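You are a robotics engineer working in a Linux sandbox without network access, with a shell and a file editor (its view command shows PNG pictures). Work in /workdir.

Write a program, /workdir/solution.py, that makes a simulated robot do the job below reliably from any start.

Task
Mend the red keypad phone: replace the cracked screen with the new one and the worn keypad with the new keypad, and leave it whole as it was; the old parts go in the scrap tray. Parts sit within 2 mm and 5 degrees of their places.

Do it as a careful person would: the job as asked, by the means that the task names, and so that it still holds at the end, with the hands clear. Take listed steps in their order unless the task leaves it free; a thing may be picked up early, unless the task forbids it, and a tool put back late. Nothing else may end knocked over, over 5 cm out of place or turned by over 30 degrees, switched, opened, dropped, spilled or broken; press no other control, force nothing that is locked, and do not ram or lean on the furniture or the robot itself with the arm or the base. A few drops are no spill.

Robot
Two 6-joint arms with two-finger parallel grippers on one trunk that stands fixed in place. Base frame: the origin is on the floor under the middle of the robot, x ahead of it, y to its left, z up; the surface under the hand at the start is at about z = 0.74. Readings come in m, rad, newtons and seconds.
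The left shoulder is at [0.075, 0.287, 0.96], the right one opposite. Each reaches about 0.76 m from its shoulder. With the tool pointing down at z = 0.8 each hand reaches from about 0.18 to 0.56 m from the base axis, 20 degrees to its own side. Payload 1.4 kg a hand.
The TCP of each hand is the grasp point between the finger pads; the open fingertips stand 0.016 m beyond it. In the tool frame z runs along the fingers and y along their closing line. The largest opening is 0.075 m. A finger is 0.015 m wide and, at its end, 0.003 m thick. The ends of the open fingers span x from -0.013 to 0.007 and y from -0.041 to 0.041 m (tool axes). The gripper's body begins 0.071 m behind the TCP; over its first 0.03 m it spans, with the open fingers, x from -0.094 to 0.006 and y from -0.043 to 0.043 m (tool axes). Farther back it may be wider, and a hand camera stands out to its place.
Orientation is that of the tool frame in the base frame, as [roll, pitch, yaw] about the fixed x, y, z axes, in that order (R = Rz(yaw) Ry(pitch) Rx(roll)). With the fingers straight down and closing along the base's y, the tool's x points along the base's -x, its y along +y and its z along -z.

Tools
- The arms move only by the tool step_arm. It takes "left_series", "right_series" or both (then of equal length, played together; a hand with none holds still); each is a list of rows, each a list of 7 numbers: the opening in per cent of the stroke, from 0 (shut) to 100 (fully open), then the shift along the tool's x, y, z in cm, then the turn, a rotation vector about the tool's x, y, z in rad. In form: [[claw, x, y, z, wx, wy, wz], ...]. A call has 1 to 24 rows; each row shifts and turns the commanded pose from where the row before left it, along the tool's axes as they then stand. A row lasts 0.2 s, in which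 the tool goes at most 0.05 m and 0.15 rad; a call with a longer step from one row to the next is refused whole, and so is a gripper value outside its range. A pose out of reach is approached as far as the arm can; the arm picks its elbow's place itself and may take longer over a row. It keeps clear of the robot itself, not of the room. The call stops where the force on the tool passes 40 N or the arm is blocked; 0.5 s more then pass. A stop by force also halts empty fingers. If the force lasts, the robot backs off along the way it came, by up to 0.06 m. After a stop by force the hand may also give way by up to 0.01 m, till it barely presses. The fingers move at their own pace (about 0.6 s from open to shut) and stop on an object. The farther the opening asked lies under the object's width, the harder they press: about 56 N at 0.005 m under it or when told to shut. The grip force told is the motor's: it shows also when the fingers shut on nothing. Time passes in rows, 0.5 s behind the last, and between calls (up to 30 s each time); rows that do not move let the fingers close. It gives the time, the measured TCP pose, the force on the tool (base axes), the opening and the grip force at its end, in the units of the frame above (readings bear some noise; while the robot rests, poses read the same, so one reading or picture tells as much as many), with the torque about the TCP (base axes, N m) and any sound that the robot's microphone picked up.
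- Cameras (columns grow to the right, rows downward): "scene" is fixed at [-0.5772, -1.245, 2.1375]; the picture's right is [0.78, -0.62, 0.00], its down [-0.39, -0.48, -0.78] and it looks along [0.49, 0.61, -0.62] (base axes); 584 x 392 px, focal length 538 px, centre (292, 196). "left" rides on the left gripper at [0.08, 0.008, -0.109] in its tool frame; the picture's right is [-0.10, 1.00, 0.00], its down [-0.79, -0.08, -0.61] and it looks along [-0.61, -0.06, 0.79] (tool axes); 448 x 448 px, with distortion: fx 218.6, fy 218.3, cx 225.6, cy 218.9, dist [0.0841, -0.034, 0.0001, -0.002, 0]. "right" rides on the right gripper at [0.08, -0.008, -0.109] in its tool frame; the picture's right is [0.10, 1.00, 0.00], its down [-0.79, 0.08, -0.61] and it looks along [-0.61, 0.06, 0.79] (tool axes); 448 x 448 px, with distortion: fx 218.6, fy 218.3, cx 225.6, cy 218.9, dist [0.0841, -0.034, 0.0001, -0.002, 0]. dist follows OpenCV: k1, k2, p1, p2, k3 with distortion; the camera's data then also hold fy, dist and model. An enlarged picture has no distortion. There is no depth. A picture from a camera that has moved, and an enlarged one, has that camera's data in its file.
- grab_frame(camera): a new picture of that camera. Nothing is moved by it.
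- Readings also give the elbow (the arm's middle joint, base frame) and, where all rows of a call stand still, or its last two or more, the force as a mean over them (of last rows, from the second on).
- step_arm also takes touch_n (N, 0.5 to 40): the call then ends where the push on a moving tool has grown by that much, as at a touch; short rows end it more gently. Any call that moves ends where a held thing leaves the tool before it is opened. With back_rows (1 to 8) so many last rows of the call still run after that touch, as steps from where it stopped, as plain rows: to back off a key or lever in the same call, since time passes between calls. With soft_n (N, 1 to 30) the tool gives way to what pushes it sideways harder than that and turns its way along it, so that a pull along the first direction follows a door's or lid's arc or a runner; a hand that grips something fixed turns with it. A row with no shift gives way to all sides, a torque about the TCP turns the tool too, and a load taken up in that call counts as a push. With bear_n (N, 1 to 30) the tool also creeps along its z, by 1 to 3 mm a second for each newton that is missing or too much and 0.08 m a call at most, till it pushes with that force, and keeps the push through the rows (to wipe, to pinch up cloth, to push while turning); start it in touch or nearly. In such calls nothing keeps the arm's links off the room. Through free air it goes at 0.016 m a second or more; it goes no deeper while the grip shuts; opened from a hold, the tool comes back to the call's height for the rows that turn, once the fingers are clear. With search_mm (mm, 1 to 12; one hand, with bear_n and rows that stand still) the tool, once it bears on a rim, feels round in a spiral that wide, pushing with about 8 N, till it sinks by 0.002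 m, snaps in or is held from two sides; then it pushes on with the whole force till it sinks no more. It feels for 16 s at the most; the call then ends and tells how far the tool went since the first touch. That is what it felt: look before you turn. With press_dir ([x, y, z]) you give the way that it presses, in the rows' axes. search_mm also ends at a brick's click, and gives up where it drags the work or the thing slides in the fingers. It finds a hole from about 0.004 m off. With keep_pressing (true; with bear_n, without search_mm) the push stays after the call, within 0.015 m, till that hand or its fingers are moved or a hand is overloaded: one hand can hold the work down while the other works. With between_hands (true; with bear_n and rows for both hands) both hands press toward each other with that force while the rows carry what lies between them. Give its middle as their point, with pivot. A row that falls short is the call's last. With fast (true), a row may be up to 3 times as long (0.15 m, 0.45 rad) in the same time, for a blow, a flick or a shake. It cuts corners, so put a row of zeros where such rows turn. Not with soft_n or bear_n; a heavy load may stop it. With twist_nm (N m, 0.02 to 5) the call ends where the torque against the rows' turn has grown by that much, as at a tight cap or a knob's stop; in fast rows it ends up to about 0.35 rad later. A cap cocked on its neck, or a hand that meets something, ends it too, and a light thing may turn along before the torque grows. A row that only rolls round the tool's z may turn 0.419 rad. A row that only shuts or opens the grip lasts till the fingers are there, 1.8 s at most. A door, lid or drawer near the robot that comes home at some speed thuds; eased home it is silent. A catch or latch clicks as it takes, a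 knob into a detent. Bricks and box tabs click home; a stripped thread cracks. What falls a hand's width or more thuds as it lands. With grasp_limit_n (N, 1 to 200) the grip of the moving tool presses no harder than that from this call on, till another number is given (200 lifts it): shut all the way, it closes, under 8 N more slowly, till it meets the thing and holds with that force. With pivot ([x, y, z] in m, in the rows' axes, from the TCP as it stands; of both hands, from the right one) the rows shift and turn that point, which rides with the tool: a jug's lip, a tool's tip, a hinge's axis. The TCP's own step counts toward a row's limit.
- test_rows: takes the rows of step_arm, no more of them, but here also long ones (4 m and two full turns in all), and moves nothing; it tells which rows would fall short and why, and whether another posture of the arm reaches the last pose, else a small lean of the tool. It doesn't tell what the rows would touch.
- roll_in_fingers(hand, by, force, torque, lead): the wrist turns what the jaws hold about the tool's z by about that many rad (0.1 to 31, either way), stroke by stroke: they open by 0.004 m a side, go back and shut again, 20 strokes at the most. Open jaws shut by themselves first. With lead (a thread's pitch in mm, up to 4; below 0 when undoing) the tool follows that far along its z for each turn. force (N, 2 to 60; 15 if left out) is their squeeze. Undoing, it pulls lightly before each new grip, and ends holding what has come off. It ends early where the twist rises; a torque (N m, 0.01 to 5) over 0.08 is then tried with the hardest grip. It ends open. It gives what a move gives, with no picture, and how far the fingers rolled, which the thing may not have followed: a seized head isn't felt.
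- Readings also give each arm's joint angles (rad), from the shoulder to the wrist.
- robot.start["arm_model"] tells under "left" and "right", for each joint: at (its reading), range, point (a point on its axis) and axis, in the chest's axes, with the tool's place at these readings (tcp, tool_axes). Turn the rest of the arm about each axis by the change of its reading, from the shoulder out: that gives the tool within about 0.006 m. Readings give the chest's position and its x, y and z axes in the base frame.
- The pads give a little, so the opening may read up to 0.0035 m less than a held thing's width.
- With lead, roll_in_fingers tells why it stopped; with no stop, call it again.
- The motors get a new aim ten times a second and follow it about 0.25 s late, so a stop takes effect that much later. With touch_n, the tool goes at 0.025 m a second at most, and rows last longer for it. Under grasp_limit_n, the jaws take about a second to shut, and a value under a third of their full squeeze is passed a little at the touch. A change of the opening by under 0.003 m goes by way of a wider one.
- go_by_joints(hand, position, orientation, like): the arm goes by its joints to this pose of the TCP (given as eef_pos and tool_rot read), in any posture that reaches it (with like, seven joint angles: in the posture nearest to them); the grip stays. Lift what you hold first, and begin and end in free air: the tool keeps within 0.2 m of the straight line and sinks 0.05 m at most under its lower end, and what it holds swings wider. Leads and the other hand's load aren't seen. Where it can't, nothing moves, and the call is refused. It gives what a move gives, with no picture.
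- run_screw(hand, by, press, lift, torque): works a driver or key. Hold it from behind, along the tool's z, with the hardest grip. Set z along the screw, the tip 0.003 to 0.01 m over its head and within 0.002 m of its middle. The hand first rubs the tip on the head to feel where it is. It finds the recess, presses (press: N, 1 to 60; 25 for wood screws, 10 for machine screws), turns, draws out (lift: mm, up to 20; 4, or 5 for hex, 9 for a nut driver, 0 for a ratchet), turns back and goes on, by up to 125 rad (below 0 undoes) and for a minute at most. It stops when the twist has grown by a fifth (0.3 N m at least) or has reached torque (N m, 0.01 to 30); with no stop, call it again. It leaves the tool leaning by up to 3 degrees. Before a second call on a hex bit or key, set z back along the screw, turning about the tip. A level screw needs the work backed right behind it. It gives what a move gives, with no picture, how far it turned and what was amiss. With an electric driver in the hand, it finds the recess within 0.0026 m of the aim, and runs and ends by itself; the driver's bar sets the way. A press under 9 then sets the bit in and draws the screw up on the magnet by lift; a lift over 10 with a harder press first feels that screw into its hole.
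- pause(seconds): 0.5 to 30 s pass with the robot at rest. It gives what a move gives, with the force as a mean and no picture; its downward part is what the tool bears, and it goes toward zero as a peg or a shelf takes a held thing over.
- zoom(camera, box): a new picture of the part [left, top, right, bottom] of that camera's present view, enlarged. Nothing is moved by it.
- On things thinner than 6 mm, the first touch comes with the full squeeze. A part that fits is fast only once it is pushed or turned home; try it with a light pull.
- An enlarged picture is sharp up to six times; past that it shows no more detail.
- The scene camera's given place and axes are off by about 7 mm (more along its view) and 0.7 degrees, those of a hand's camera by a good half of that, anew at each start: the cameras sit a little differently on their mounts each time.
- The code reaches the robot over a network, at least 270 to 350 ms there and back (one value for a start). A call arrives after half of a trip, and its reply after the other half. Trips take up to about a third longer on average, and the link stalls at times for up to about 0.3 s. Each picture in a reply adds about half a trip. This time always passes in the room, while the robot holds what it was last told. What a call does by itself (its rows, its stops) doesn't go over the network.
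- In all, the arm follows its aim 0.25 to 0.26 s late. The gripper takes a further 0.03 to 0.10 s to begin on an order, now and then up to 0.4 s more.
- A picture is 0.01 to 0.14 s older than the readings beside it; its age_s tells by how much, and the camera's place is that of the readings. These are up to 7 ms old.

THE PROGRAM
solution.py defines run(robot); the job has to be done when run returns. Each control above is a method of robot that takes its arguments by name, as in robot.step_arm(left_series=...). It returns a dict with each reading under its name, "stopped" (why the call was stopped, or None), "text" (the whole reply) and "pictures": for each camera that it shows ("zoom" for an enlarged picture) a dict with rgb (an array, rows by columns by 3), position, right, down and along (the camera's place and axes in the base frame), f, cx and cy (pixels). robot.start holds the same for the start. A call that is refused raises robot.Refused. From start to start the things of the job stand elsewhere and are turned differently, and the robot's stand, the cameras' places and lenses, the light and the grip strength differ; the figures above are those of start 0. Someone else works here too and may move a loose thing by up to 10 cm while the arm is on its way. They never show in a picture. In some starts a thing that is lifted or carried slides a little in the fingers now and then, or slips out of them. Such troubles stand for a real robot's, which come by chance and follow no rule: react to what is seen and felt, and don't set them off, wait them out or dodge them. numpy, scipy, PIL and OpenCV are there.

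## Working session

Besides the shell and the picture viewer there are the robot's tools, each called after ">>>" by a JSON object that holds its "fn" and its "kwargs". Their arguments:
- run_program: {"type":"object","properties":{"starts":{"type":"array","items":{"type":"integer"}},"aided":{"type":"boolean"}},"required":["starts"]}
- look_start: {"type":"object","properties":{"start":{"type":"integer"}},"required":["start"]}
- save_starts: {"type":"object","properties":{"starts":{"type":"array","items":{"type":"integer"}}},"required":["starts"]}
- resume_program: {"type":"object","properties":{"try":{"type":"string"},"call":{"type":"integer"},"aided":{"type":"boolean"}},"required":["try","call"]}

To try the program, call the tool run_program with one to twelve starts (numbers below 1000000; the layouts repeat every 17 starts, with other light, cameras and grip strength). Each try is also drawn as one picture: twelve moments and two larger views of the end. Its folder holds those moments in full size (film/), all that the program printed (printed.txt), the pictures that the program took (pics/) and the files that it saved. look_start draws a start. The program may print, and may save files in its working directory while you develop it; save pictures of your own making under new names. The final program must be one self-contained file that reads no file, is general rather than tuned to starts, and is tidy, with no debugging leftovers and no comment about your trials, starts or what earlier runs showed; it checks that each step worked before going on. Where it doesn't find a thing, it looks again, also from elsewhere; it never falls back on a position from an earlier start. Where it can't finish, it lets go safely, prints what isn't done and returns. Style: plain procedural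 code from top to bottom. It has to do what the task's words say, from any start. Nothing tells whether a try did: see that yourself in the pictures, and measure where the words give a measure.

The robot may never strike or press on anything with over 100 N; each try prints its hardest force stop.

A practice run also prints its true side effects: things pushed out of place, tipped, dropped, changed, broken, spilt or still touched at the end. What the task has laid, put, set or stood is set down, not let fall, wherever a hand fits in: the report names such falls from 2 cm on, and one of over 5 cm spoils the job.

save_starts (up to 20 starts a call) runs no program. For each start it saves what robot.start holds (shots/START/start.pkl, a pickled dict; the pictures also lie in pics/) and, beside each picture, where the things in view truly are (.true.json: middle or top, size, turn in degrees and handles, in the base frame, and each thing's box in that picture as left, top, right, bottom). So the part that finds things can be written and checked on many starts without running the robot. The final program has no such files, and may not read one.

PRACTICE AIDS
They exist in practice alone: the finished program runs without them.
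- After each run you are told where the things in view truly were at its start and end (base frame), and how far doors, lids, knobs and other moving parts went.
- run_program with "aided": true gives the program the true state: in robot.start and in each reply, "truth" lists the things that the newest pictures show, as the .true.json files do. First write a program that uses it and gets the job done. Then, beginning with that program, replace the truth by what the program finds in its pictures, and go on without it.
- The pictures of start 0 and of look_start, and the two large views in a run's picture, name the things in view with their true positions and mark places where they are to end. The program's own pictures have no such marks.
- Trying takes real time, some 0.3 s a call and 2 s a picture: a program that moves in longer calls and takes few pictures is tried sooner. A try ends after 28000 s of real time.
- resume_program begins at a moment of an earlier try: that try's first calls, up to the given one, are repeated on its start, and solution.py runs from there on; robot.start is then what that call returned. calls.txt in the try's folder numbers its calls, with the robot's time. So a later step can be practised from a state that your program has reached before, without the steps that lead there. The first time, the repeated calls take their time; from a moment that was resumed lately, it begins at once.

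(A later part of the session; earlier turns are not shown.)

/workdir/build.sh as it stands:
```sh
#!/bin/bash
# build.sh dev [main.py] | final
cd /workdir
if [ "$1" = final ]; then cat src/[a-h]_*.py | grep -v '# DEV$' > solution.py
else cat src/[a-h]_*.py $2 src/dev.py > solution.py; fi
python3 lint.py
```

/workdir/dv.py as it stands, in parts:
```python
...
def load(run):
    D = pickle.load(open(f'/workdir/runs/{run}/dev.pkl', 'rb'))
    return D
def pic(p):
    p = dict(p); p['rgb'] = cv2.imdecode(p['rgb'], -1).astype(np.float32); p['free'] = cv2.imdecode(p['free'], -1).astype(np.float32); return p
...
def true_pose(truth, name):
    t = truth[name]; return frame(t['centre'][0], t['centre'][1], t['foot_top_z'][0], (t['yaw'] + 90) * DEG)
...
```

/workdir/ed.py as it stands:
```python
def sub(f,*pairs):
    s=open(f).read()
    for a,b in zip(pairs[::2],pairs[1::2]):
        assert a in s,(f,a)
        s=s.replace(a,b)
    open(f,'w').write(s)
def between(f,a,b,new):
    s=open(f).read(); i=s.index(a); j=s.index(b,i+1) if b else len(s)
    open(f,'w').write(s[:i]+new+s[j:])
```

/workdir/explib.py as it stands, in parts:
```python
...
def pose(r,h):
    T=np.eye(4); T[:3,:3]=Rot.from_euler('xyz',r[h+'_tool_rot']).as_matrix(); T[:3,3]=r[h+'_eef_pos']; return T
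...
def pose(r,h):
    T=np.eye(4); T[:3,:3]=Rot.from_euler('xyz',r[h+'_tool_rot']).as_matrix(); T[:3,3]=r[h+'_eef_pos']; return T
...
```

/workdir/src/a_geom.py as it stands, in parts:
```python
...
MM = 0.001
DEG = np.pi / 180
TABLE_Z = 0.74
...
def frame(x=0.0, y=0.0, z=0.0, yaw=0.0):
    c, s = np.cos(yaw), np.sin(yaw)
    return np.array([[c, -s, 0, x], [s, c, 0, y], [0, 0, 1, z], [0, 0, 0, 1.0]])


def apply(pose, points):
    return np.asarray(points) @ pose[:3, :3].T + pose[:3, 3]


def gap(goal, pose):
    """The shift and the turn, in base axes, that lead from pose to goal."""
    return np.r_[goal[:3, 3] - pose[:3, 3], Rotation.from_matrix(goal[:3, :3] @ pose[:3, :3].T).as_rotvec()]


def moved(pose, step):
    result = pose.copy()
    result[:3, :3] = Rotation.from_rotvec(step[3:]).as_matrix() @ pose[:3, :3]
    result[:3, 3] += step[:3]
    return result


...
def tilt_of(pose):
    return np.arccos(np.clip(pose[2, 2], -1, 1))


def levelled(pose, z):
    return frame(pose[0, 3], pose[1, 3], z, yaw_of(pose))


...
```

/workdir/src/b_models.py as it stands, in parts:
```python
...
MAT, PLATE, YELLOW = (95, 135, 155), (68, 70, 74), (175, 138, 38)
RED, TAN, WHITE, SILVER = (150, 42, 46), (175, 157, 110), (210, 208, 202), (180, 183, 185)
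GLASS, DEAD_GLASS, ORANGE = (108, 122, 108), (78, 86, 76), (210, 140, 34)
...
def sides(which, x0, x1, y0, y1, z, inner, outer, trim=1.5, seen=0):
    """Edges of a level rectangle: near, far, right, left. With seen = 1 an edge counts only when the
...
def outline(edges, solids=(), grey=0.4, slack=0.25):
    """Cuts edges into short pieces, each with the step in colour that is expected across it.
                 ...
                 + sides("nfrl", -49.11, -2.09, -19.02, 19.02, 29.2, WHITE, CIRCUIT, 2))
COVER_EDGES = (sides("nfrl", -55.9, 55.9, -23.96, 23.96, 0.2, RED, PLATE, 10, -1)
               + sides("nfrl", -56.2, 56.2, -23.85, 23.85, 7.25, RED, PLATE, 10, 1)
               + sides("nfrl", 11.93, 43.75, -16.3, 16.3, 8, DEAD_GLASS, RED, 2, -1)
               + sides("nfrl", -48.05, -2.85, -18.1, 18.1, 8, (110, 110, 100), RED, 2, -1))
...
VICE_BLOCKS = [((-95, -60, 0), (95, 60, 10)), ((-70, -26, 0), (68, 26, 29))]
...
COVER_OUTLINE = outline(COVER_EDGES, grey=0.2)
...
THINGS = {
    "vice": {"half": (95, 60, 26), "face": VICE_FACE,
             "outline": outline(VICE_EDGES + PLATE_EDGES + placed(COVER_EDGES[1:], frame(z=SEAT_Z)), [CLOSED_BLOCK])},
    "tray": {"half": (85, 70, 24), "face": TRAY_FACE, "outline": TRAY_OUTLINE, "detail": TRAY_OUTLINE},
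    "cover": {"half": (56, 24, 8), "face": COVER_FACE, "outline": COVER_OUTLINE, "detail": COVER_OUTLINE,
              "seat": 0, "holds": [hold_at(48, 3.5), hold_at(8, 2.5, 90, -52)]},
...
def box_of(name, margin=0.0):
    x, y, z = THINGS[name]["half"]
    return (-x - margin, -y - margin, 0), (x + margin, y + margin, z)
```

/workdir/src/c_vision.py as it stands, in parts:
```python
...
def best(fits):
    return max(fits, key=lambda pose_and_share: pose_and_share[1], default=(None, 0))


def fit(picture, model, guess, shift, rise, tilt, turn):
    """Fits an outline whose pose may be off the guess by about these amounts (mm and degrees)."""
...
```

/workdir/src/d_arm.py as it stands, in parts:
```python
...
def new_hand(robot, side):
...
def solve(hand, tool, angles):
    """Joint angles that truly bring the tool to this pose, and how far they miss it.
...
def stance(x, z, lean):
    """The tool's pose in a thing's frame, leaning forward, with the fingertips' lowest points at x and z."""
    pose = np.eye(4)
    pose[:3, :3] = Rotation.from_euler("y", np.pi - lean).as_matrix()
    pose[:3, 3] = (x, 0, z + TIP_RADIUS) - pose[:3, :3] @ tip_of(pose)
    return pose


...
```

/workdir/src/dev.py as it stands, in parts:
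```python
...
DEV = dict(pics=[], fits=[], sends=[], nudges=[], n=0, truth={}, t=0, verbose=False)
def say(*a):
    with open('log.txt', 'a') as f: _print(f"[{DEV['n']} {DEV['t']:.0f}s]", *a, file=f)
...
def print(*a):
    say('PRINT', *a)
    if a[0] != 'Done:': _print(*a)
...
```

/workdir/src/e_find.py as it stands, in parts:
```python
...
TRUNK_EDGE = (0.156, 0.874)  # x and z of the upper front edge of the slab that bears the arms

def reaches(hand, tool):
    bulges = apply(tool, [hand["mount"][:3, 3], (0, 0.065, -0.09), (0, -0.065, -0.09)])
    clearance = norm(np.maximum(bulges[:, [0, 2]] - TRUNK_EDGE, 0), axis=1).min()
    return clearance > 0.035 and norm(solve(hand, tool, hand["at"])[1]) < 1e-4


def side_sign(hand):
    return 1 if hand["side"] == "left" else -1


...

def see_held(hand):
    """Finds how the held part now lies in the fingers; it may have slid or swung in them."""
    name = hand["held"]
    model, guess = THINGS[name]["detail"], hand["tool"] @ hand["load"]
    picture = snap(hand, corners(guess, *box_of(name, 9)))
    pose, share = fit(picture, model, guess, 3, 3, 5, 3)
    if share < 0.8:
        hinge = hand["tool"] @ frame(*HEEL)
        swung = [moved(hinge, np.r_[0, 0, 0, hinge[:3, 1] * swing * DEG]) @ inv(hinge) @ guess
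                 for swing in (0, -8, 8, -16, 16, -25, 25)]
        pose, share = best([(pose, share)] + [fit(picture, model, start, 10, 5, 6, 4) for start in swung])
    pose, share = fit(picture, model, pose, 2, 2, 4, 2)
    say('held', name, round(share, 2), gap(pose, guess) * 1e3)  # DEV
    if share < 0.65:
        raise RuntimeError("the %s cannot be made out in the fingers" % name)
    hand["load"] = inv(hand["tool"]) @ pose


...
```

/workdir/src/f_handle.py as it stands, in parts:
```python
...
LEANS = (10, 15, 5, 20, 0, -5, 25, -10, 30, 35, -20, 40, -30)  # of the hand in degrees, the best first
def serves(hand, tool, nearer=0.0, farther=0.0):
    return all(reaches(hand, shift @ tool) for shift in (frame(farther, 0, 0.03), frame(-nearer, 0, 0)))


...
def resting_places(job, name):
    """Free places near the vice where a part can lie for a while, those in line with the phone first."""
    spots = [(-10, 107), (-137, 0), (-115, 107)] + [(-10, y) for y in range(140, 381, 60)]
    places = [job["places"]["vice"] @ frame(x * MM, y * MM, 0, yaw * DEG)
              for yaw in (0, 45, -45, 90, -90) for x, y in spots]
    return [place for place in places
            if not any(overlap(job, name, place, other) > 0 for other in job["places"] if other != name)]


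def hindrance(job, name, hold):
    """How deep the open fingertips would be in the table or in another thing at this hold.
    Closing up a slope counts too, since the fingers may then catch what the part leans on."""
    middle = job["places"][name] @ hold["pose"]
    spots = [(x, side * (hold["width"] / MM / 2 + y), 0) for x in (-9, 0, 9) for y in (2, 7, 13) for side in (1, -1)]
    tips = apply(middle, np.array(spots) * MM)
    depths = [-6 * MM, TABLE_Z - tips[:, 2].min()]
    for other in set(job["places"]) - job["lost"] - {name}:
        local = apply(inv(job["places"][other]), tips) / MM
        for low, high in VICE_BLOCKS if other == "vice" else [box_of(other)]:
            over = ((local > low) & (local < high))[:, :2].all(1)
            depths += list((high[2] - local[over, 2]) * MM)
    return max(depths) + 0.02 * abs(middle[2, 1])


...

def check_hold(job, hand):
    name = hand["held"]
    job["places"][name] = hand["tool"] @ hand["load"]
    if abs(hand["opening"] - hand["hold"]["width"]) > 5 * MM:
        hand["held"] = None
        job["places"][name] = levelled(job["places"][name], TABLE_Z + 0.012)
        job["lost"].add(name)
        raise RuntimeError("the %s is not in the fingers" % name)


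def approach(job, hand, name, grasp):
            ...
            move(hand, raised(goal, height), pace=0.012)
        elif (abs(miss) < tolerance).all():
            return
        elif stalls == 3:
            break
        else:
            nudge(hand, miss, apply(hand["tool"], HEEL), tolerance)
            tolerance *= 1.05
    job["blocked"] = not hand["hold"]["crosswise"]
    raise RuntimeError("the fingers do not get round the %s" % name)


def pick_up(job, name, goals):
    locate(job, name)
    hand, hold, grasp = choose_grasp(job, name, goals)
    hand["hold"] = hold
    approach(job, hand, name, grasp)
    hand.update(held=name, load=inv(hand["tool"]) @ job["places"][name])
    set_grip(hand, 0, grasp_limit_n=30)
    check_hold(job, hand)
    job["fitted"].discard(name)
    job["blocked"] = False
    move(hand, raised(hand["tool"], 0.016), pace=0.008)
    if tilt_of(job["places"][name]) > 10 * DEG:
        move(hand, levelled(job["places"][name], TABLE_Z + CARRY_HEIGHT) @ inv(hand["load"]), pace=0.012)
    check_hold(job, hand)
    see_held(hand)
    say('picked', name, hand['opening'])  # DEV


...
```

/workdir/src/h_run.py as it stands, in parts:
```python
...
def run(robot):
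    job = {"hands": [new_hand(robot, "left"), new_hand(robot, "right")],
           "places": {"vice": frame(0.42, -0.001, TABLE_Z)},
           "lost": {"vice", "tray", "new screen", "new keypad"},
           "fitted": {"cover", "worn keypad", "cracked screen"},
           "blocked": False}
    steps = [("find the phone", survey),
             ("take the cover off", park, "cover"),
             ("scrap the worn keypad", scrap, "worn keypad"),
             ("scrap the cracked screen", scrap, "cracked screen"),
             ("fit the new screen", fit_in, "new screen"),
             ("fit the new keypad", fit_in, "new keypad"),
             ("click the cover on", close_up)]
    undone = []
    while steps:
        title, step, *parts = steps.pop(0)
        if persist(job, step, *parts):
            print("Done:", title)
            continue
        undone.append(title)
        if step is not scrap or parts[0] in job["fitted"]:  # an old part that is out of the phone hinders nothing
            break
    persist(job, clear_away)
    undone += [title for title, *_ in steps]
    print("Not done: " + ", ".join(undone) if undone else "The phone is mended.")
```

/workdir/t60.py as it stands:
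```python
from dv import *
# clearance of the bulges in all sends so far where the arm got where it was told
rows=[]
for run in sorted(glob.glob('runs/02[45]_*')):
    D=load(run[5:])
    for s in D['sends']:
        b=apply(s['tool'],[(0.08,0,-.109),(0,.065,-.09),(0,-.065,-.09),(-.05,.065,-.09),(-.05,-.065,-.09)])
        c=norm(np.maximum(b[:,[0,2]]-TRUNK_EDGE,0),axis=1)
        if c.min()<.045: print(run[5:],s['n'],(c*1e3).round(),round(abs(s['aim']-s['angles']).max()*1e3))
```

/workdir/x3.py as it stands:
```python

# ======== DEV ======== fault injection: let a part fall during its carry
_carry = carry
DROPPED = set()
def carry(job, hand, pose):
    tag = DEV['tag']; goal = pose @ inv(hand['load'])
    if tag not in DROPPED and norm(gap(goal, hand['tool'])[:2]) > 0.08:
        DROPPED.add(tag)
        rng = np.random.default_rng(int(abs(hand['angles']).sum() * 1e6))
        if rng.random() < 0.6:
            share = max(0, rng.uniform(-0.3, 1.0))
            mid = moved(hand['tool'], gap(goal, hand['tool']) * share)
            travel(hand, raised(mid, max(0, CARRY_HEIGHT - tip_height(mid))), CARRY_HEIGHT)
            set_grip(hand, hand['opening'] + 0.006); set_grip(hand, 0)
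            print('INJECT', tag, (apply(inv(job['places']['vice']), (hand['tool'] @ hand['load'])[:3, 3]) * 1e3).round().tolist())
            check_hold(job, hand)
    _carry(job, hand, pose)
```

View /workdir/o.png

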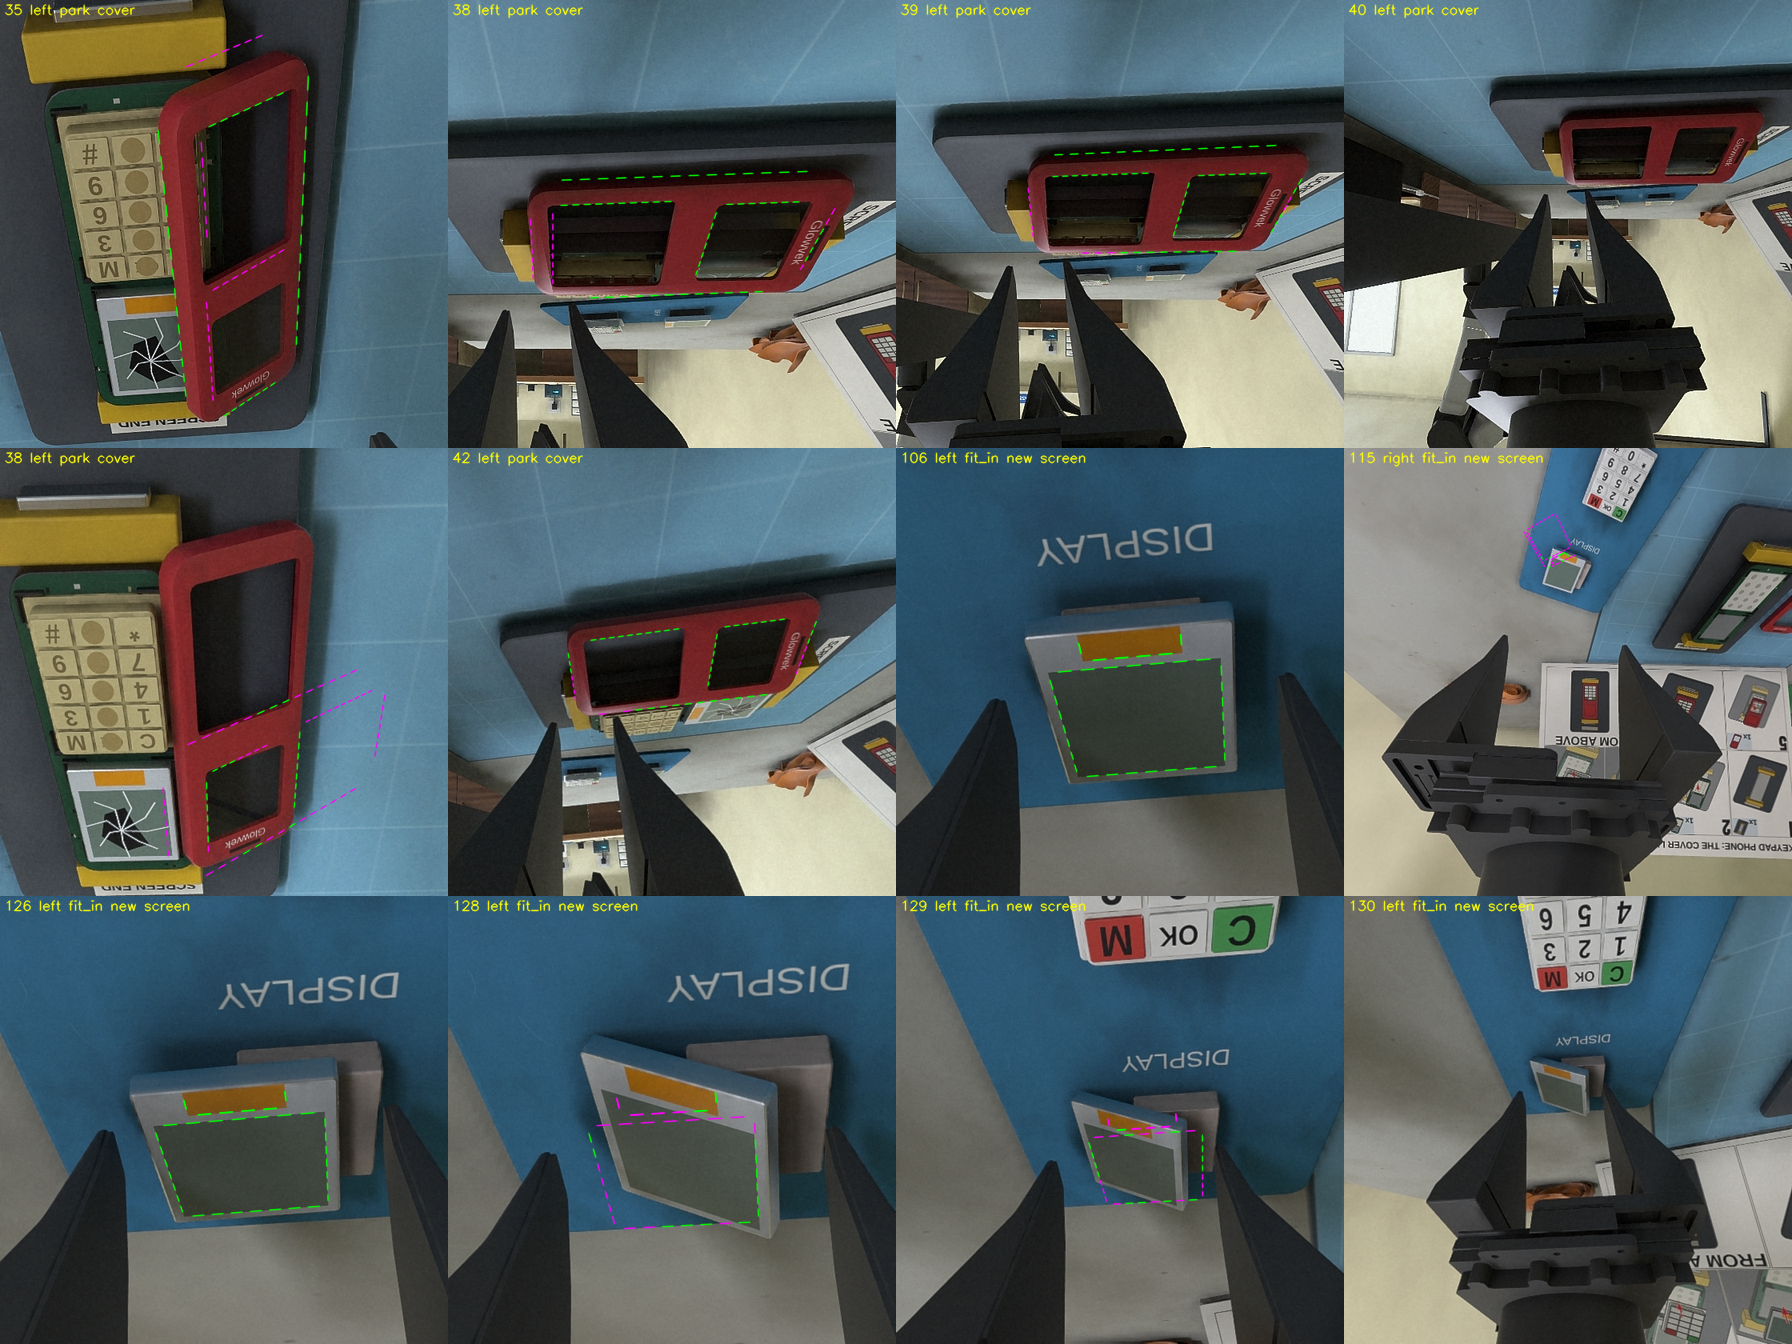

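```bash
cd /workdir && cat > e1.py <<'EOF'
from ed import *
between('src/f_handle.py','def hindrance(','def check_hold(','''def hindrance(job, name, hold, grasp):
    """How deep the open fingers, or the view between them, would be in the table or in another thing.
    Closing up a slope counts too, since the fingers may catch what the part leans on, and so do like grasps that failed."""
    tool = job["places"][name] @ grasp
    spots = apply(tool, [(x * MM, side * (hold["width"] / 2 + y * MM), z * MM) for side in (1, -1) for y in (2, 7, 13)
                         for x, z in ((6, 15), (-6, 15), (-21, -1), (25, -1))])
    depths = [-6 * MM, TABLE_Z - spots[:, 2].min()]
    for other in set(job["places"]) - job["lost"] - {name}:
        local = apply(inv(job["places"][other]), spots) / MM
        for low, high in VICE_BLOCKS if other == "vice" else [box_of(other)]:
            over = ((local > low) & (local < high))[:, :2].all(1)
            depths += list((high[2] - local[over, 2]) * MM)
    failures = sum(part == name and norm(gap(tried, grasp)) < 1 for part, tried in job["failed grasps"])
    return max(depths) + 0.02 * abs(tool[2, 1]) + (2 * hold["crosswise"] + 3.5 * failures) * MM


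def choose_grasp(job, name, goals):
    """The hand, the hold and the most upright unhindered grasp that serve where the part lies and at the first
    goal possible, or else at a resting place."""
    place, resting = job["places"][name], resting_places(job, name)
    leftward = sum(pose[1, 3] for pose in ([place] + goals + resting)[:2])
    hands = sorted(job["hands"], key=lambda hand: -side_sign(hand) * leftward)
    options = []
    for hold, lean, yaw, hand in itertools.product(THINGS[name]["holds"], LEANS, (0, np.pi), hands):
        grasp = hold["pose"] @ frame(yaw=yaw) @ stance(np.copysign(3 * MM, -lean - 1), 0, lean * DEG)
        spare = 0.01 if lean > 30 else 0.022
        if serves(hand, place @ grasp, 0.01, spare):
            options.append((hindrance(job, name, hold, grasp), hand, hold, grasp, spare))
    least = min((option[0] for option in options), default=0)
    for limit, goal in itertools.product((3 * MM, 8 * MM, 1), goals + resting):
        for depth, hand, hold, grasp, spare in options:
            fitting = not hold["crosswise"] or any(goal is spot for spot in resting)
            if depth < least + limit and fitting and serves(hand, goal @ grasp, 0.01, spare):
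                say('choose', name, hand['side'], hold['crosswise'], round(180 - tilt_of(grasp) / DEG), [g is goal for g in goals + resting].index(True), round(depth * 1e3, 1), round(least * 1e3, 1))  # DEV
                return hand, hold, grasp
    raise RuntimeError("no hand can take the %s from where it lies" % name)


''')
sub('src/f_handle.py','''    job["blocked"] = not hand["hold"]["crosswise"]
''','',
'''    hand["hold"] = hold
''','''    hand["hold"] = hold
    job["failed grasps"].append((name, grasp))  # until it has worked
''',
'''    job["blocked"] = False
''','',
'''    see_held(hand)
    say('picked\'''','''    see_held(hand)
    job["failed grasps"].clear()
    say('picked\'''',
'''    return [place for place in places
            if not any(''','''    return [place for place in places if place[0, 3] > TRUNK_EDGE[0] + 0.1
            and not any(''')
sub('src/h_run.py','"blocked": False','"failed grasps": []')
sub('src/e_find.py','''    clearance = norm(np.maximum(bulges[:, [0, 2]] - TRUNK_EDGE, 0), axis=1).min()
    return clearance > 0.035 and norm(solve(hand, tool, hand["at"])[1]) < 1e-4
''','''    if norm(np.maximum(bulges[:, [0, 2]] - TRUNK_EDGE, 0), axis=1).min() < 0.035 or bulges[:, 2].min() < TABLE_Z + 0.042:
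        return False
    return norm(solve(hand, tool, hand["at"])[1]) < 1e-4
''','''def reaches(hand, tool):
''','''def reaches(hand, tool):
    """Whether the tool can take this pose, with its camera and its body clear of the trunk and the table."""
''')
EOF
python3 e1.py; ./build.sh dev; ls t*.py | tr '\n' ' '; grep -l choose_grasp t*.py; grep -h "choose" runs/02[14]_*/log.txt | sed -E 's/\[[^]]*\] //' | sort | uniq -c; ls shots | head -30 | tr '\n' ' '
```

```text
long 712     if norm(np.maximum(bulges[:, [0, 2]]
long 929     Closing up a slope counts too, since
t1.py t10.py t11.py t12.py t13.py t14.py t15.py t16.py t17.py t18.py t19.py t2.py t20.py t21.py t22.py t23.py t24.py t25.py t26.py t27.py t28.py t3.py t30.py t31.py t32.py t33.py t34.py t35.py t36.py t37.py t38.py t39.py t4.py t40.py t41.py t42.py t43.py t44.py t45.py t46.py t47.py t48.py t49.py t5.py t50.py t51.py t52.py t53.py t54.py t55.py t56.py t57.py t58.py t59.py t6.py t60.py t7.py t8.py t9.py t46.py
     19 choose cover left 10 0
      6 choose cover left 15 0
     19 choose cover left False 10 0
      2 choose cover left False 20 0
      1 choose cover right False 10 0
      8 choose cracked screen left 10 0
      1 choose cracked screen left 15 0
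      3 choose cracked screen left 20 0
      8 choose cracked screen left False 10 0
      1 choose cracked screen left False 15 0
      1 choose cracked screen left False 25 0
      1 choose new keypad left 10 0
      2 choose new keypad left False 10 0
      1 choose new keypad right 0 0
      9 choose new keypad right 10 0
      1 choose new keypad right 25 0
      1 choose new keypad right False 0 0
      6 choose new keypad right False 10 0
      2 choose new keypad right False 30 0
      1 choose new screen left 25 0
      1 choose new screen left False 15 0
      8 choose new screen right 10 0
      2 choose new screen right 15 0
      1 choose new screen right 35 0
      5 choose new screen right False 10 0
      1 choose new screen right False 15 0
      1 choose new screen right False 30 0
      2 choose new screen right False 35 0
     12 choose worn keypad left 10 0
     10 choose worn keypad left False 10 0
0 1 10 11 12 13 14 15 16 2 3 4 5 6 7 8 9 
```

```bash
cd /workdir && cat > e1.py <<'EOF'
from ed import *
sub('src/f_handle.py','''    Closing up a slope counts too, since the fingers may catch what the part leans on, and so do like grasps that failed."""
''','''    It counts for more where they close up a slope, and where grasps like this one have failed."""
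''','(2 * hold["crosswise"] + 3.5 * failures) * MM','3.5 * MM * (hold["crosswise"] + failures)',
'''    for limit, goal in itertools.product((3 * MM, 8 * MM, 1), goals + resting):
        for depth, hand, hold, grasp, spare in options:
            fitting = not hold["crosswise"] or any(goal is spot for spot in resting)
            if depth < least + limit and fitting and serves(hand, goal @ grasp, 0.01, spare):
''','''    for limit, (rank, goal) in itertools.product((3 * MM, 8 * MM, np.inf), enumerate(goals + resting)):
        for depth, hand, hold, grasp, spare in options:
            suits = rank >= len(goals) or not hold["crosswise"]
            if suits and depth < least + limit and serves(hand, goal @ grasp, 0.01, spare):
''','[g is goal for g in goals + resting].index(True)','rank')
sub('src/e_find.py','''    if norm(np.maximum(bulges[:, [0, 2]] - TRUNK_EDGE, 0), axis=1).min() < 0.035 or bulges[:, 2].min() < TABLE_Z + 0.042:
        return False
    return norm(solve(hand, tool, hand["at"])[1]) < 1e-4
''','''    clear = (norm(np.maximum(bulges[:, [0, 2]] - TRUNK_EDGE, 0), axis=1) > 0.035) & (bulges[:, 2] > TABLE_Z + 0.042)
    return clear.all() and norm(solve(hand, tool, hand["at"])[1]) < 1e-4
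''')
EOF
python3 e1.py; ./build.sh dev; cat t46.py
```

```text
from dv import *
import json,glob
class R: pass
for n in range(17):
    r=R(); r.start=pickle.load(open(f'shots/{n}/start.pkl','rb'))
    T={}
    for f in glob.glob(f'shots/{n}/pics/*.true.json'):
        j=json.load(open(f)); j=j if isinstance(j,list) else j.get('things',j)
        for t in j: T[t['name']]=t
    hands=[new_hand(r,'left'),new_hand(r,'right')]
    def P(nm): return true_pose(T,nm)
    if 'phone vice' not in T or 'scrap tray' not in T or 'new screen' not in T or 'new keypad' not in T: print(n,'missing',list(T)); continue
    vice=levelled(P('phone vice'),.74); tray=levelled(P('scrap tray'),.74)
    jobs=[('cover',vice@frame(0,0,.029),vice@frame(-.01,.103)),('worn keypad',vice@frame(-.0255,0,.029),tray@frame(.018,0,.004)),('cracked screen',vice@frame(.0255,0,.029),tray@frame(-.042,0,.004)),
      ('new screen',P('new screen'),vice@frame(.0255,0,.029)),('new keypad',P('new keypad'),vice@frame(-.0255,0,.029))]
    for name,a,b in jobs:
        job=dict(hands=hands,places={name:a})
        try: h,g=choose_grasp(job,name,[b])
        except RuntimeError: print(n,name,'none'); continue
        el=lambda h,g:[round(float(solve(h,p@g,h['at'])[0][2]),2) for p in(a,b)]
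        if min(el(h,g))<0.95:
            alt=[(hh['side'][0],l,min(el(hh,gg))) for hh in hands for l in(15,20,25,30,35,40) for gg in [stance(-.003,.002,l*DEG)] if serves(hh,a@gg,.01) and serves(hh,b@gg,.01)]
            print(n,name,h['side'],round(180-tilt_of(g)/DEG),el(h,g),' '.join(f'{s}{l}:{e}' for s,l,e in alt))
```

```bash
cd /workdir && cat > t61.py <<'EOF'
import dv
from dv import *
import json,glob,time
class R: pass
OUT=[]
dv.say=lambda *a: OUT.append(f"{a[2][0]}{'X' if a[3] else ''}{a[4]}/{a[5]}") if a[0]=='choose' else None
for n in range(17):
    r=R(); r.start=pickle.load(open(f'shots/{n}/start.pkl','rb'))
    T={}
    for f in glob.glob(f'shots/{n}/pics/*.true.json'):
        j=json.load(open(f)); j=j if isinstance(j,list) else j.get('things',j)
        for t in j: T[t['name']]=t
    hands=[new_hand(r,'left'),new_hand(r,'right')]
    def P(nm): return true_pose(T,nm)
    if 'phone vice' not in T or 'scrap tray' not in T or 'new screen' not in T or 'new keypad' not in T: print(n,'missing'); continue
    vice=levelled(P('phone vice'),.74); tray=levelled(P('scrap tray'),.74); park=vice@frame(-.01,.107)
    S,K=vice@frame(.0255,0,.029),vice@frame(-.0255,0,.029)
    lean=lambda p,a: moved(p,np.r_[0,0,0,a,0,0])
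    jobs=[('cover',vice@frame(0,0,.029),[]),('worn keypad',K,[tray@frame(.018,0,.004)]),('cracked screen',S,[tray@frame(-.042,0,.004)]),
      ('new screen',P('new screen'),[S]),('new keypad',P('new keypad'),[K]),('cover',park,[vice@frame(0,0,.029)]),
      ('cracked screen',vice@frame(.023,.043,.01,-.19),[tray@frame(-.042,0,.004)]),('new screen',vice@frame(.023,-.043,.01,-.1),[S]),
      ('worn keypad',lean(vice@frame(-.025,.03,.024),-.85),[tray@frame(.018,0,.004)]),('new keypad',lean(vice@frame(-.03,-.03,.023),.73),[K]),('cover',lean(vice@frame(0,.03,.024),-.63),[])]
    del OUT[:]; t=time.time()
    for name,a,b in jobs:
        job={'hands':hands,'places':{'vice':vice,'tray':tray,'cover':park,name:a},'lost':set(),'failed grasps':[]}
        try: h,hold,g=choose_grasp(job,name,b); OUT[-1]+='' if not hold['crosswise'] else f"({(a@g@h['mount'])[1,3]-vice[1,3]:.2f})"
        except RuntimeError: OUT.append('none')
    print(n,' '.join(OUT),round(time.time()-t))
EOF
timeout 570 python3 t61.py
```

```text
0 l10/0 l10/0 l10/0 r10/0 r10/0 l10/0 lX10/1(0.14) rX10/1(-0.14) lX0/1(0.18) rX10/1(-0.18) lX10/0(0.18) 6
1 l15/0 l10/0 l20/0 r10/0 r10/0 l15/0 lX15/1(0.15) rX10/1(-0.14) lX0/1(0.18) rX10/1(-0.18) lX10/0(0.18) 7
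2 l10/0 l10/0 l15/0 r15/0 r10/0 l10/0 lX10/1(0.14) rX10/1(-0.14) lX0/1(0.18) rX5/1(-0.18) lX10/0(0.18) 5
3 l10/0 l10/0 l10/0 r10/0 r10/0 l10/0 l10/0 l10/0 l10/0 r10/0 lX10/0(0.18) 4
4 l10/0 l10/0 l10/0 r10/0 r10/0 l10/0 lX10/1(0.14) lX0/1(0.03) lX0/1(0.18) lX30/1(0.02) lX10/0(0.18) 4
5 l10/0 l10/0 l10/0 r10/0 r0/0 l10/0 l10/0 r10/0 l10/0 r10/0 lX10/0(0.18) 6
6 l10/0 l10/0 l10/0 r10/0 r10/0 l10/0 lX10/1(0.14) lX0/1(0.03) lX0/1(0.18) lX30/1(0.02) lX10/0(0.18) 6
7 l15/0 l10/0 l25/0 r10/0 r10/0 l15/0 lX15/1(0.15) rX10/1(-0.14) lX0/1(0.18) rX5/1(-0.18) lX10/0(0.18) 7
8 l15/0 l10/0 l20/0 r35/0 r25/0 l15/0 lX15/1(0.15) rX35/1(-0.18) lX0/1(0.18) rX5/1(-0.18) lX10/0(0.02) 8
9 l10/0 l10/0 l10/0 r25/0 l15/0 l10/0 lX10/1(0.14) rX15/1(-0.15) lX0/1(0.18) lX15/1(-0.02) lX10/0(0.02) 7
10 r10/0 l10/0 l10/0 r10/0 r10/0 r10/0 l10/0 r10/0 l10/0 r10/0 rX10/0(0.02) 6
11 l10/0 l10/0 l10/0 r35/0 r25/0 l10/0 lX10/1(0.14) lX0/1(0.04) lX0/1(0.18) rX5/1(-0.18) lX10/0(0.02) 7
12 l10/0 l10/0 l10/0 l20/0 l10/0 l10/0 lX10/1(0.14) lX0/1(0.04) lX0/1(0.18) rX10/1(-0.18) lX10/0(0.02) 6
13 l10/0 l10/0 l10/0 r10/0 r10/0 l10/0 lX10/1(0.14) rX20/1(-0.16) lX0/1(0.18) lX40/1(0.04) lX10/0(0.18) 5
14 l10/0 l10/0 l10/0 r10/0 r0/0 l10/0 lX10/1(0.14) lX10/1(0.05) lX0/1(0.18) lX40/2(0.04) lX10/0(0.18) 6
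15 l10/0 l10/0 l10/0 r10/0 r5/0 l10/0 lX10/1(0.14) rX20/1(-0.16) lX0/1(0.18) r10/0 lX10/0(0.18) 6
16 l10/0 l10/0 l15/0 r15/0 r10/0 l10/0 lX10/1(0.14) rX10/1(-0.14) lX0/1(0.18) rX5/1(-0.18) lX10/0(0.18) 7
```

```bash
cd /workdir && sed -i "s#runs/02\[45\]_\*#runs/026_*#; s#c.min()<.045#c.min()<.055#" t60.py && python3 t60.py | head -50; ./pr 026_start66 180 260 | grep -v "fallen?\|held" | cut -c1-140 | head -50
```

```text
026_start56 197 [ 54. 121. 120. 170. 170.] 21
026_start56 546 [ 52. 151.  83. 194. 126.] 11
026_start56 548 [ 52. 151.  83. 194. 126.] 11
026_start66 208 [147.  48. 148.  26. 122.] 9
026_start66 210 [147.  48. 148.  21. 121.] 67
026_start66 212 [146.  49. 147.  45. 127.] 40
026_start66 214 [147.  48. 148.  26. 123.] 9
026_start66 216 [147.  48. 148.  21. 121.] 58
026_start66 218 [146.  48. 147.  44. 126.] 36
026_start66 220 [148.  49. 149.  28. 123.] 14
026_start66 222 [149.  49. 149.  23. 122.] 55
026_start66 223 [149.  49. 149.  23. 122.] 45
026_start66 224 [148.  49. 149.  37. 126.] 26
026_start66 228 [ 71.  54. 138.  88. 172.] 27
026_start66 230 [ 58.  50. 140.  83. 172.] 28
026_start66 232 [ 50.  45. 136.  77. 168.] 41
026_start66 234 [ 50.  45. 136.  77. 168.] 57
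026_start66 236 [ 50.  45. 136.  77. 168.] 66
026_start66 239 [ 85.  46. 137.  77. 168.] 25
026_start66 242 [152.  51. 143.  25. 114.] 26
026_start66 244 [151.  50. 143.  25. 114.] 190
026_start66 246 [148.  48. 139.  30. 111.] 352
026_start66 248 [142.  50. 132.  52. 107.] 516
026_start66 255 [ 66.  53. 139.  87. 173.] 16
026_start66 257 [ 56.  50. 140.  82. 172.] 14
026_start66 259 [ 51.  48. 138.  80. 171.] 32
026_start66 261 [ 50.  47. 138.  79. 170.] 41
026_start66 263 [ 50.  46. 138.  79. 170.] 46
026_start66 266 [ 78.  44. 136.  76. 168.] 17
026_start66 269 [151.  50. 143.  24. 114.] 24
026_start66 271 [151.  50. 143.  24. 113.] 186
026_start66 273 [147.  47. 138.  27. 109.] 343
026_start66 275 [144.  50. 132.  49. 106.] 499
026_start66 282 [ 66.  54. 140.  88. 174.] 12
026_start66 284 [ 56.  50. 140.  82. 172.] 12
026_start66 286 [ 54.  49. 140.  81. 172.] 48
026_start66 288 [ 54.  48. 140.  80. 171.] 42
026_start66 290 [ 54.  48. 140.  80. 172.] 48
026_start66 293 [ 80.  46. 138.  77. 169.] 22
[180 504s] sight new screen 1.0 [ 0.4 -0.4 0.7 0.7 -2.1 -1. ]
[180 504s] miss [ 1. -0.3 0.9 -2.6 -2.1 -1.2]
[182 506s] sight new screen 1.0 [-0.1 0.3 0.1 0.2 0.8 0.4]
[182 506s] miss [ 1. -0.2 0.8 -2.2 -1.8 -4.7]
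[185 512s] picked new screen 0.0349
[188 521s] PRINT INJECT fit_in new screen [27.0, -74.0, 46.0]
[188 521s] PRINT Trying again: the new screen is not in the fingers
[194 530s] look_around new screen right [ 373.4 -109. 752. ] 0.151 [ 2.8 -5.5 -17.3 179.6 -38.7 -107.5] 0.94
[194 530s] hindrance [np.float64(13.8), np.float64(6.8)] False
[194 530s] choose new screen right True 35 3
[197 544s] sight new screen 1.0 [ -5.5 2.4 8.6 129.2 -11.8 11.4]
[197 544s] miss [ -6.4 1.1 -23.2 128.6 -9.1 13.3]
[199 548s] sight new screen 1.0 [-1. -1. 0.4 -0.6 11.4 0.9]
[199 548s] miss [ -1.4 -1.4 -13.9 0. 13.2 0.6]
[201 551s] sight new screen 1.0 [-0.1 0.1 0.1 -1.1 -0.5 0.5]
[201 551s] miss [-3. 0.2 -1.2 -1.3 9.1 -1. ]
[203 553s] sight new screen 1.0 [-1.1 1.3 -0.2 -2.7 0.9 4.3]
[203 553s] miss [-1.3 1.2 -0.2 4.7 0.8 0.2]
[207 562s] picked new screen 0.041
[210 570s] set down new screen [ 0.1 0.8 13.4 0.7 -2. 2.6]
[210 570s] PRINT Trying again: something is in the way under the new screen
[216 580s] set down new screen [ 0.3 1.5 14.2 7.2 -6.4 1.8]
[216 580s] PRINT Trying again: something is in the way under the new screen
[222 590s] set down new screen [ 1.1 0.6 8.6 0. 0.5 -0.4]
[225 594s] sight new screen 0.17 [ 3.6 1.8 0.4 -1.3 8.1 -10.8]
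[226 594s] sight new screen 1.0 [ 2.7 0.8 -10.7 21.3 -45. 0.8]
[226 594s] hindrance [np.float64(1.4), np.float64(3.0)] False
[226 594s] choose new screen right False 30 1
[229 604s] sight new screen 1.0 [ -1.3 -3.2 -5.1 -48.6 5.4 59.2]
[229 604s] miss [ 1.7 0. -40.2 -37. -2.7 68.1]
[231 607s] sight new screen 1.0 [ -2.4 1.5 0.1 -13.8 -6. 7.8]
[231 607s] miss [ -2.4 1.7 -17.5 -17.8 -6.1 16.5]
[233 610s] sight new screen 1.0 [-0.7 0.8 -0.4 -2.8 0.3 -0.9]
[233 610s] miss [ -0. 2.7 -10.1 11.3 6.1 5.2]
[235 613s] sight new screen 1.0 [-0.3 0.3 -0.3 0. -0.4 -0.7]
[235 613s] miss [ -0. 2.8 -10.3 12.4 2.3 5.4]
[237 615s] sight new screen 1.0 [-0.3 0.1 -0.2 0.3 2. 1.3]
[237 615s] miss [ 0. 2.7 -10.5 16.2 2.4 5.4]
[237 615s] PRINT Trying again: the fingers do not get round the new screen
[240 621s] hindrance [np.float64(9.3), np.float64(6.9)] True
[240 621s] choose new screen right True 35 3
[243 629s] sight new screen 1.0 [ 3.9 0.4 4.7 77.7 0.8 -64.9]
[243 629s] miss [ 2.7 -2.1 -31.8 72.7 6.4 -64.6]
[245 631s] sight new screen 1.0 [ 0. -0.3 0.1 -0.9 0.3 -3.2]
[245 631s] miss [ 3.8 -3.6 -31.3 63.8 -0.5 -64.9]
[247 633s] sight new screen 1.0 [-2.1 -0.6 0.4 -8. -1.2 8.4]
[247 633s] miss [ 9.5 -0.8 -35.2 108.3 -47.3 -71.6]
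[249 635s] sight new screen 1.0 [ 2.3 0.1 0. -0.6 -8.5 1.7]
[249 635s] miss [ 24.3 0.4 -55.6 194.2 -127.9 -99.1]
[251 636s] sight new screen 1.0 [ 0.7 1. 0.2 3.6 -3.1 1.7]
```

```bash
cd /workdir && cat > e1.py <<'EOF'
from ed import *
sub('src/f_handle.py','(-115, 107)] +','(-115, 107), (-10, -100)] +')
sub('src/e_find.py','(0, 0.065, -0.09), (0, -0.065, -0.09)','(0, 0.085, -0.09), (0, -0.085, -0.09)')
EOF
python3 e1.py; ./build.sh dev; timeout 570 python3 t61.py | sed -n '4,7p;11p;14,16p'
cat > t62.py <<'EOF'
from dv import *
# cover model variants on all cover sight/held fits
def mk(outer,win1=DEAD_GLASS):
    return outline(sides("nfrl", -55.9, 55.9, -23.96, 23.96, 0.2, RED, outer, 10, -1)+ sides("nfrl", -56.2, 56.2, -23.85, 23.85, 7.25, RED, outer, 10, 1)+COVER_EDGES[8:],grey=.2)
V=[mk(PLATE),mk((PLATE,YELLOW,TAN))]
res=[]
for run in sorted(glob.glob('runs/024_start1[23][0278]'))+['runs/026_start54','runs/026_start66','runs/022_start53','runs/022_start62']:
    D=load(run[5:]); k=0
    for p in D['pics']:
        F=[f for f in p.get('fits',[]) if f['model']['at'].shape==COVER_OUTLINE['at'].shape]
        if not F or F[-1]['prior'] not in((3,4,3,2),(2,2,4,2)): continue
        nominal='024' in run
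        if not nominal and (F[-1]['share']>.8 or k>5): continue
        k+=1; q=pic(p); q['solids']=F[0]['solids']; o=[]
        for m in V:
            pose,s=best(fit(q,m,f['guess'],*f['prior']) for f in F[:-1]); pose,s=fit(q,m,pose,*F[-1]['prior']); o.append((pose,s))
        if nominal: res.append(np.r_[o[0][1],o[1][1],gap(o[1][0],o[0][0])*1e3])
        else: print(run[5:],p['n'],round(o[0][1],2),round(o[1][1],2),(gap(o[1][0],o[0][0])*1e3).round(1))
res=np.array(res); print(len(res),res.mean(0),abs(res[:,2:]).max(0),res[:,:2].min(0))
EOF
python3 t62.py
```

```text
3 l10/0 l10/0 l10/0 r10/0 r10/0 l10/0 lX10/1(0.14) rX10/1(-0.14) lX0/1(0.18) rX5/1(-0.18) lX10/0(0.18) 6
4 l10/0 l10/0 l10/0 r10/0 r10/0 l10/0 lX10/1(0.14) rX10/1(-0.14) rX40/1(-0.03) rX5/1(-0.18) lX10/0(0.18) 6
5 l10/0 l10/0 l10/0 r10/0 r0/0 l10/0 lX15/1(0.15) rX10/1(-0.14) rX30/1(-0.00) rX5/1(-0.18) lX10/0(0.18) 5
6 l10/0 l10/0 l10/0 r10/0 r10/0 l10/0 lX10/1(0.14) rX10/1(-0.14) rX40/1(-0.03) rX5/1(-0.18) lX10/0(0.18) 5
10 r10/0 l10/0 l10/0 r10/0 r10/0 r10/0 rX0/1(-0.04) rX10/1(-0.14) rX20/1(0.02) rX10/1(-0.03) rX10/0(0.02) 6
13 l10/0 l10/0 l10/0 r10/0 r10/0 l10/0 lX15/1(0.15) rX10/1(-0.14) rX30/1(-0.00) rX5/1(-0.18) lX10/0(0.18) 6
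14 l10/0 l10/0 l10/0 r10/0 r0/0 l10/0 lX15/1(0.15) rX10/1(-0.14) rX30/1(-0.00) rX5/1(-0.18) lX10/0(0.18) 6
15 l10/0 l10/0 l10/0 r10/0 r5/0 l10/0 lX15/1(0.15) rX10/1(-0.14) rX30/1(-0.00) rX5/1(-0.18) lX10/0(0.18) 6
026_start54 38 0.51 0.65 [ 0.  -0.1 -0.   0.  -0.8  1.5]
026_start54 39 0.67 0.99 [ 0.2 -0.4 -0.2 -3.5 -1.8  2.6]
026_start54 54 0.52 0.66 [ 0.2 -0.4 -0.2 -1.6 -1.8  3. ]
026_start54 55 0.65 1.0 [ 0.1 -0.1 -0.  -1.6 -0.6  0.9]
026_start54 70 0.47 0.64 [-0.1  0.1  0.   0.6 -0.1  0.5]
026_start54 71 0.66 1.0 [ 0.2 -0.4 -0.2 -3.5 -2.1  3.1]
026_start66 41 0.49 0.88 [  2.8  -9.8  -4.5 -98.8  23.6 -26.7]
026_start66 42 0.68 0.95 [-0.   0.   0.  -0.7 -0.3  1.2]
026_start66 58 0.51 0.92 [  2.8  -9.7  -4.4 -96.5  21.7 -24.4]
026_start66 59 0.7 0.95 [ 0.  -0.  -0.  -0.9 -0.4  1.3]
026_start66 76 0.51 0.93 [  3.3  -7.2  -3.5 -65.2 -13.5  33. ]
026_start66 77 0.7 0.95 [-0.   0.   0.  -0.2 -0.2  0.7]
022_start53 38 0.65 0.65 [ 0.  -0.   0.  -1.   0.2 -0.2]
022_start53 39 0.64 0.64 [ 0.  -0.1 -0.  -0.9 -0.1  0.1]
022_start53 49 0.62 0.62 [ 0.  -0.   0.  -0.7  0.1 -0. ]
022_start53 50 0.62 0.63 [ 0.  -0.  -0.  -0.3 -0.1  0. ]
022_start53 60 0.73 0.73 [ 0.  -0.   0.  -0.9  0.1  0. ]
022_start53 62 0.57 0.57 [ 0. -0. -0. -0.  0. -0.]
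022_start62 238 0.73 0.73 [-0.  0.  0.  0.  0.  0.]
022_start62 240 0.73 0.73 [0. 0. 0. 0. 0. 0.]
022_start62 242 0.72 0.72 [0. 0. 0. 0. 0. 0.]
022_start62 244 0.72 0.74 [ 0.  -0.  -0.  -0.7  0.3  0. ]
022_start62 245 0.72 0.72 [ 0. -0.  0.  0.  0.  0.]
022_start62 259 0.72 0.72 [-0. -0.  0. -0.  0.  0.]
136 [ 0.99  0.99  0.    0.   -0.    0.03 -0.    0.02] [0.01 0.02 0.02 0.63 0.11 0.65] [0.92 0.94]
```

```bash
cd /workdir && cat > e1.py <<'EOF'
from ed import *
sub('src/b_models.py','0.2, RED, PLATE, 10, -1)','0.2, RED, (PLATE, YELLOW, TAN), 10, -1)','7.25, RED, PLATE, 10, 1)','7.25, RED, (PLATE, YELLOW, TAN), 10, 1)')
EOF
python3 e1.py; ./build.sh dev x3.py
```

```text
(no output)
```

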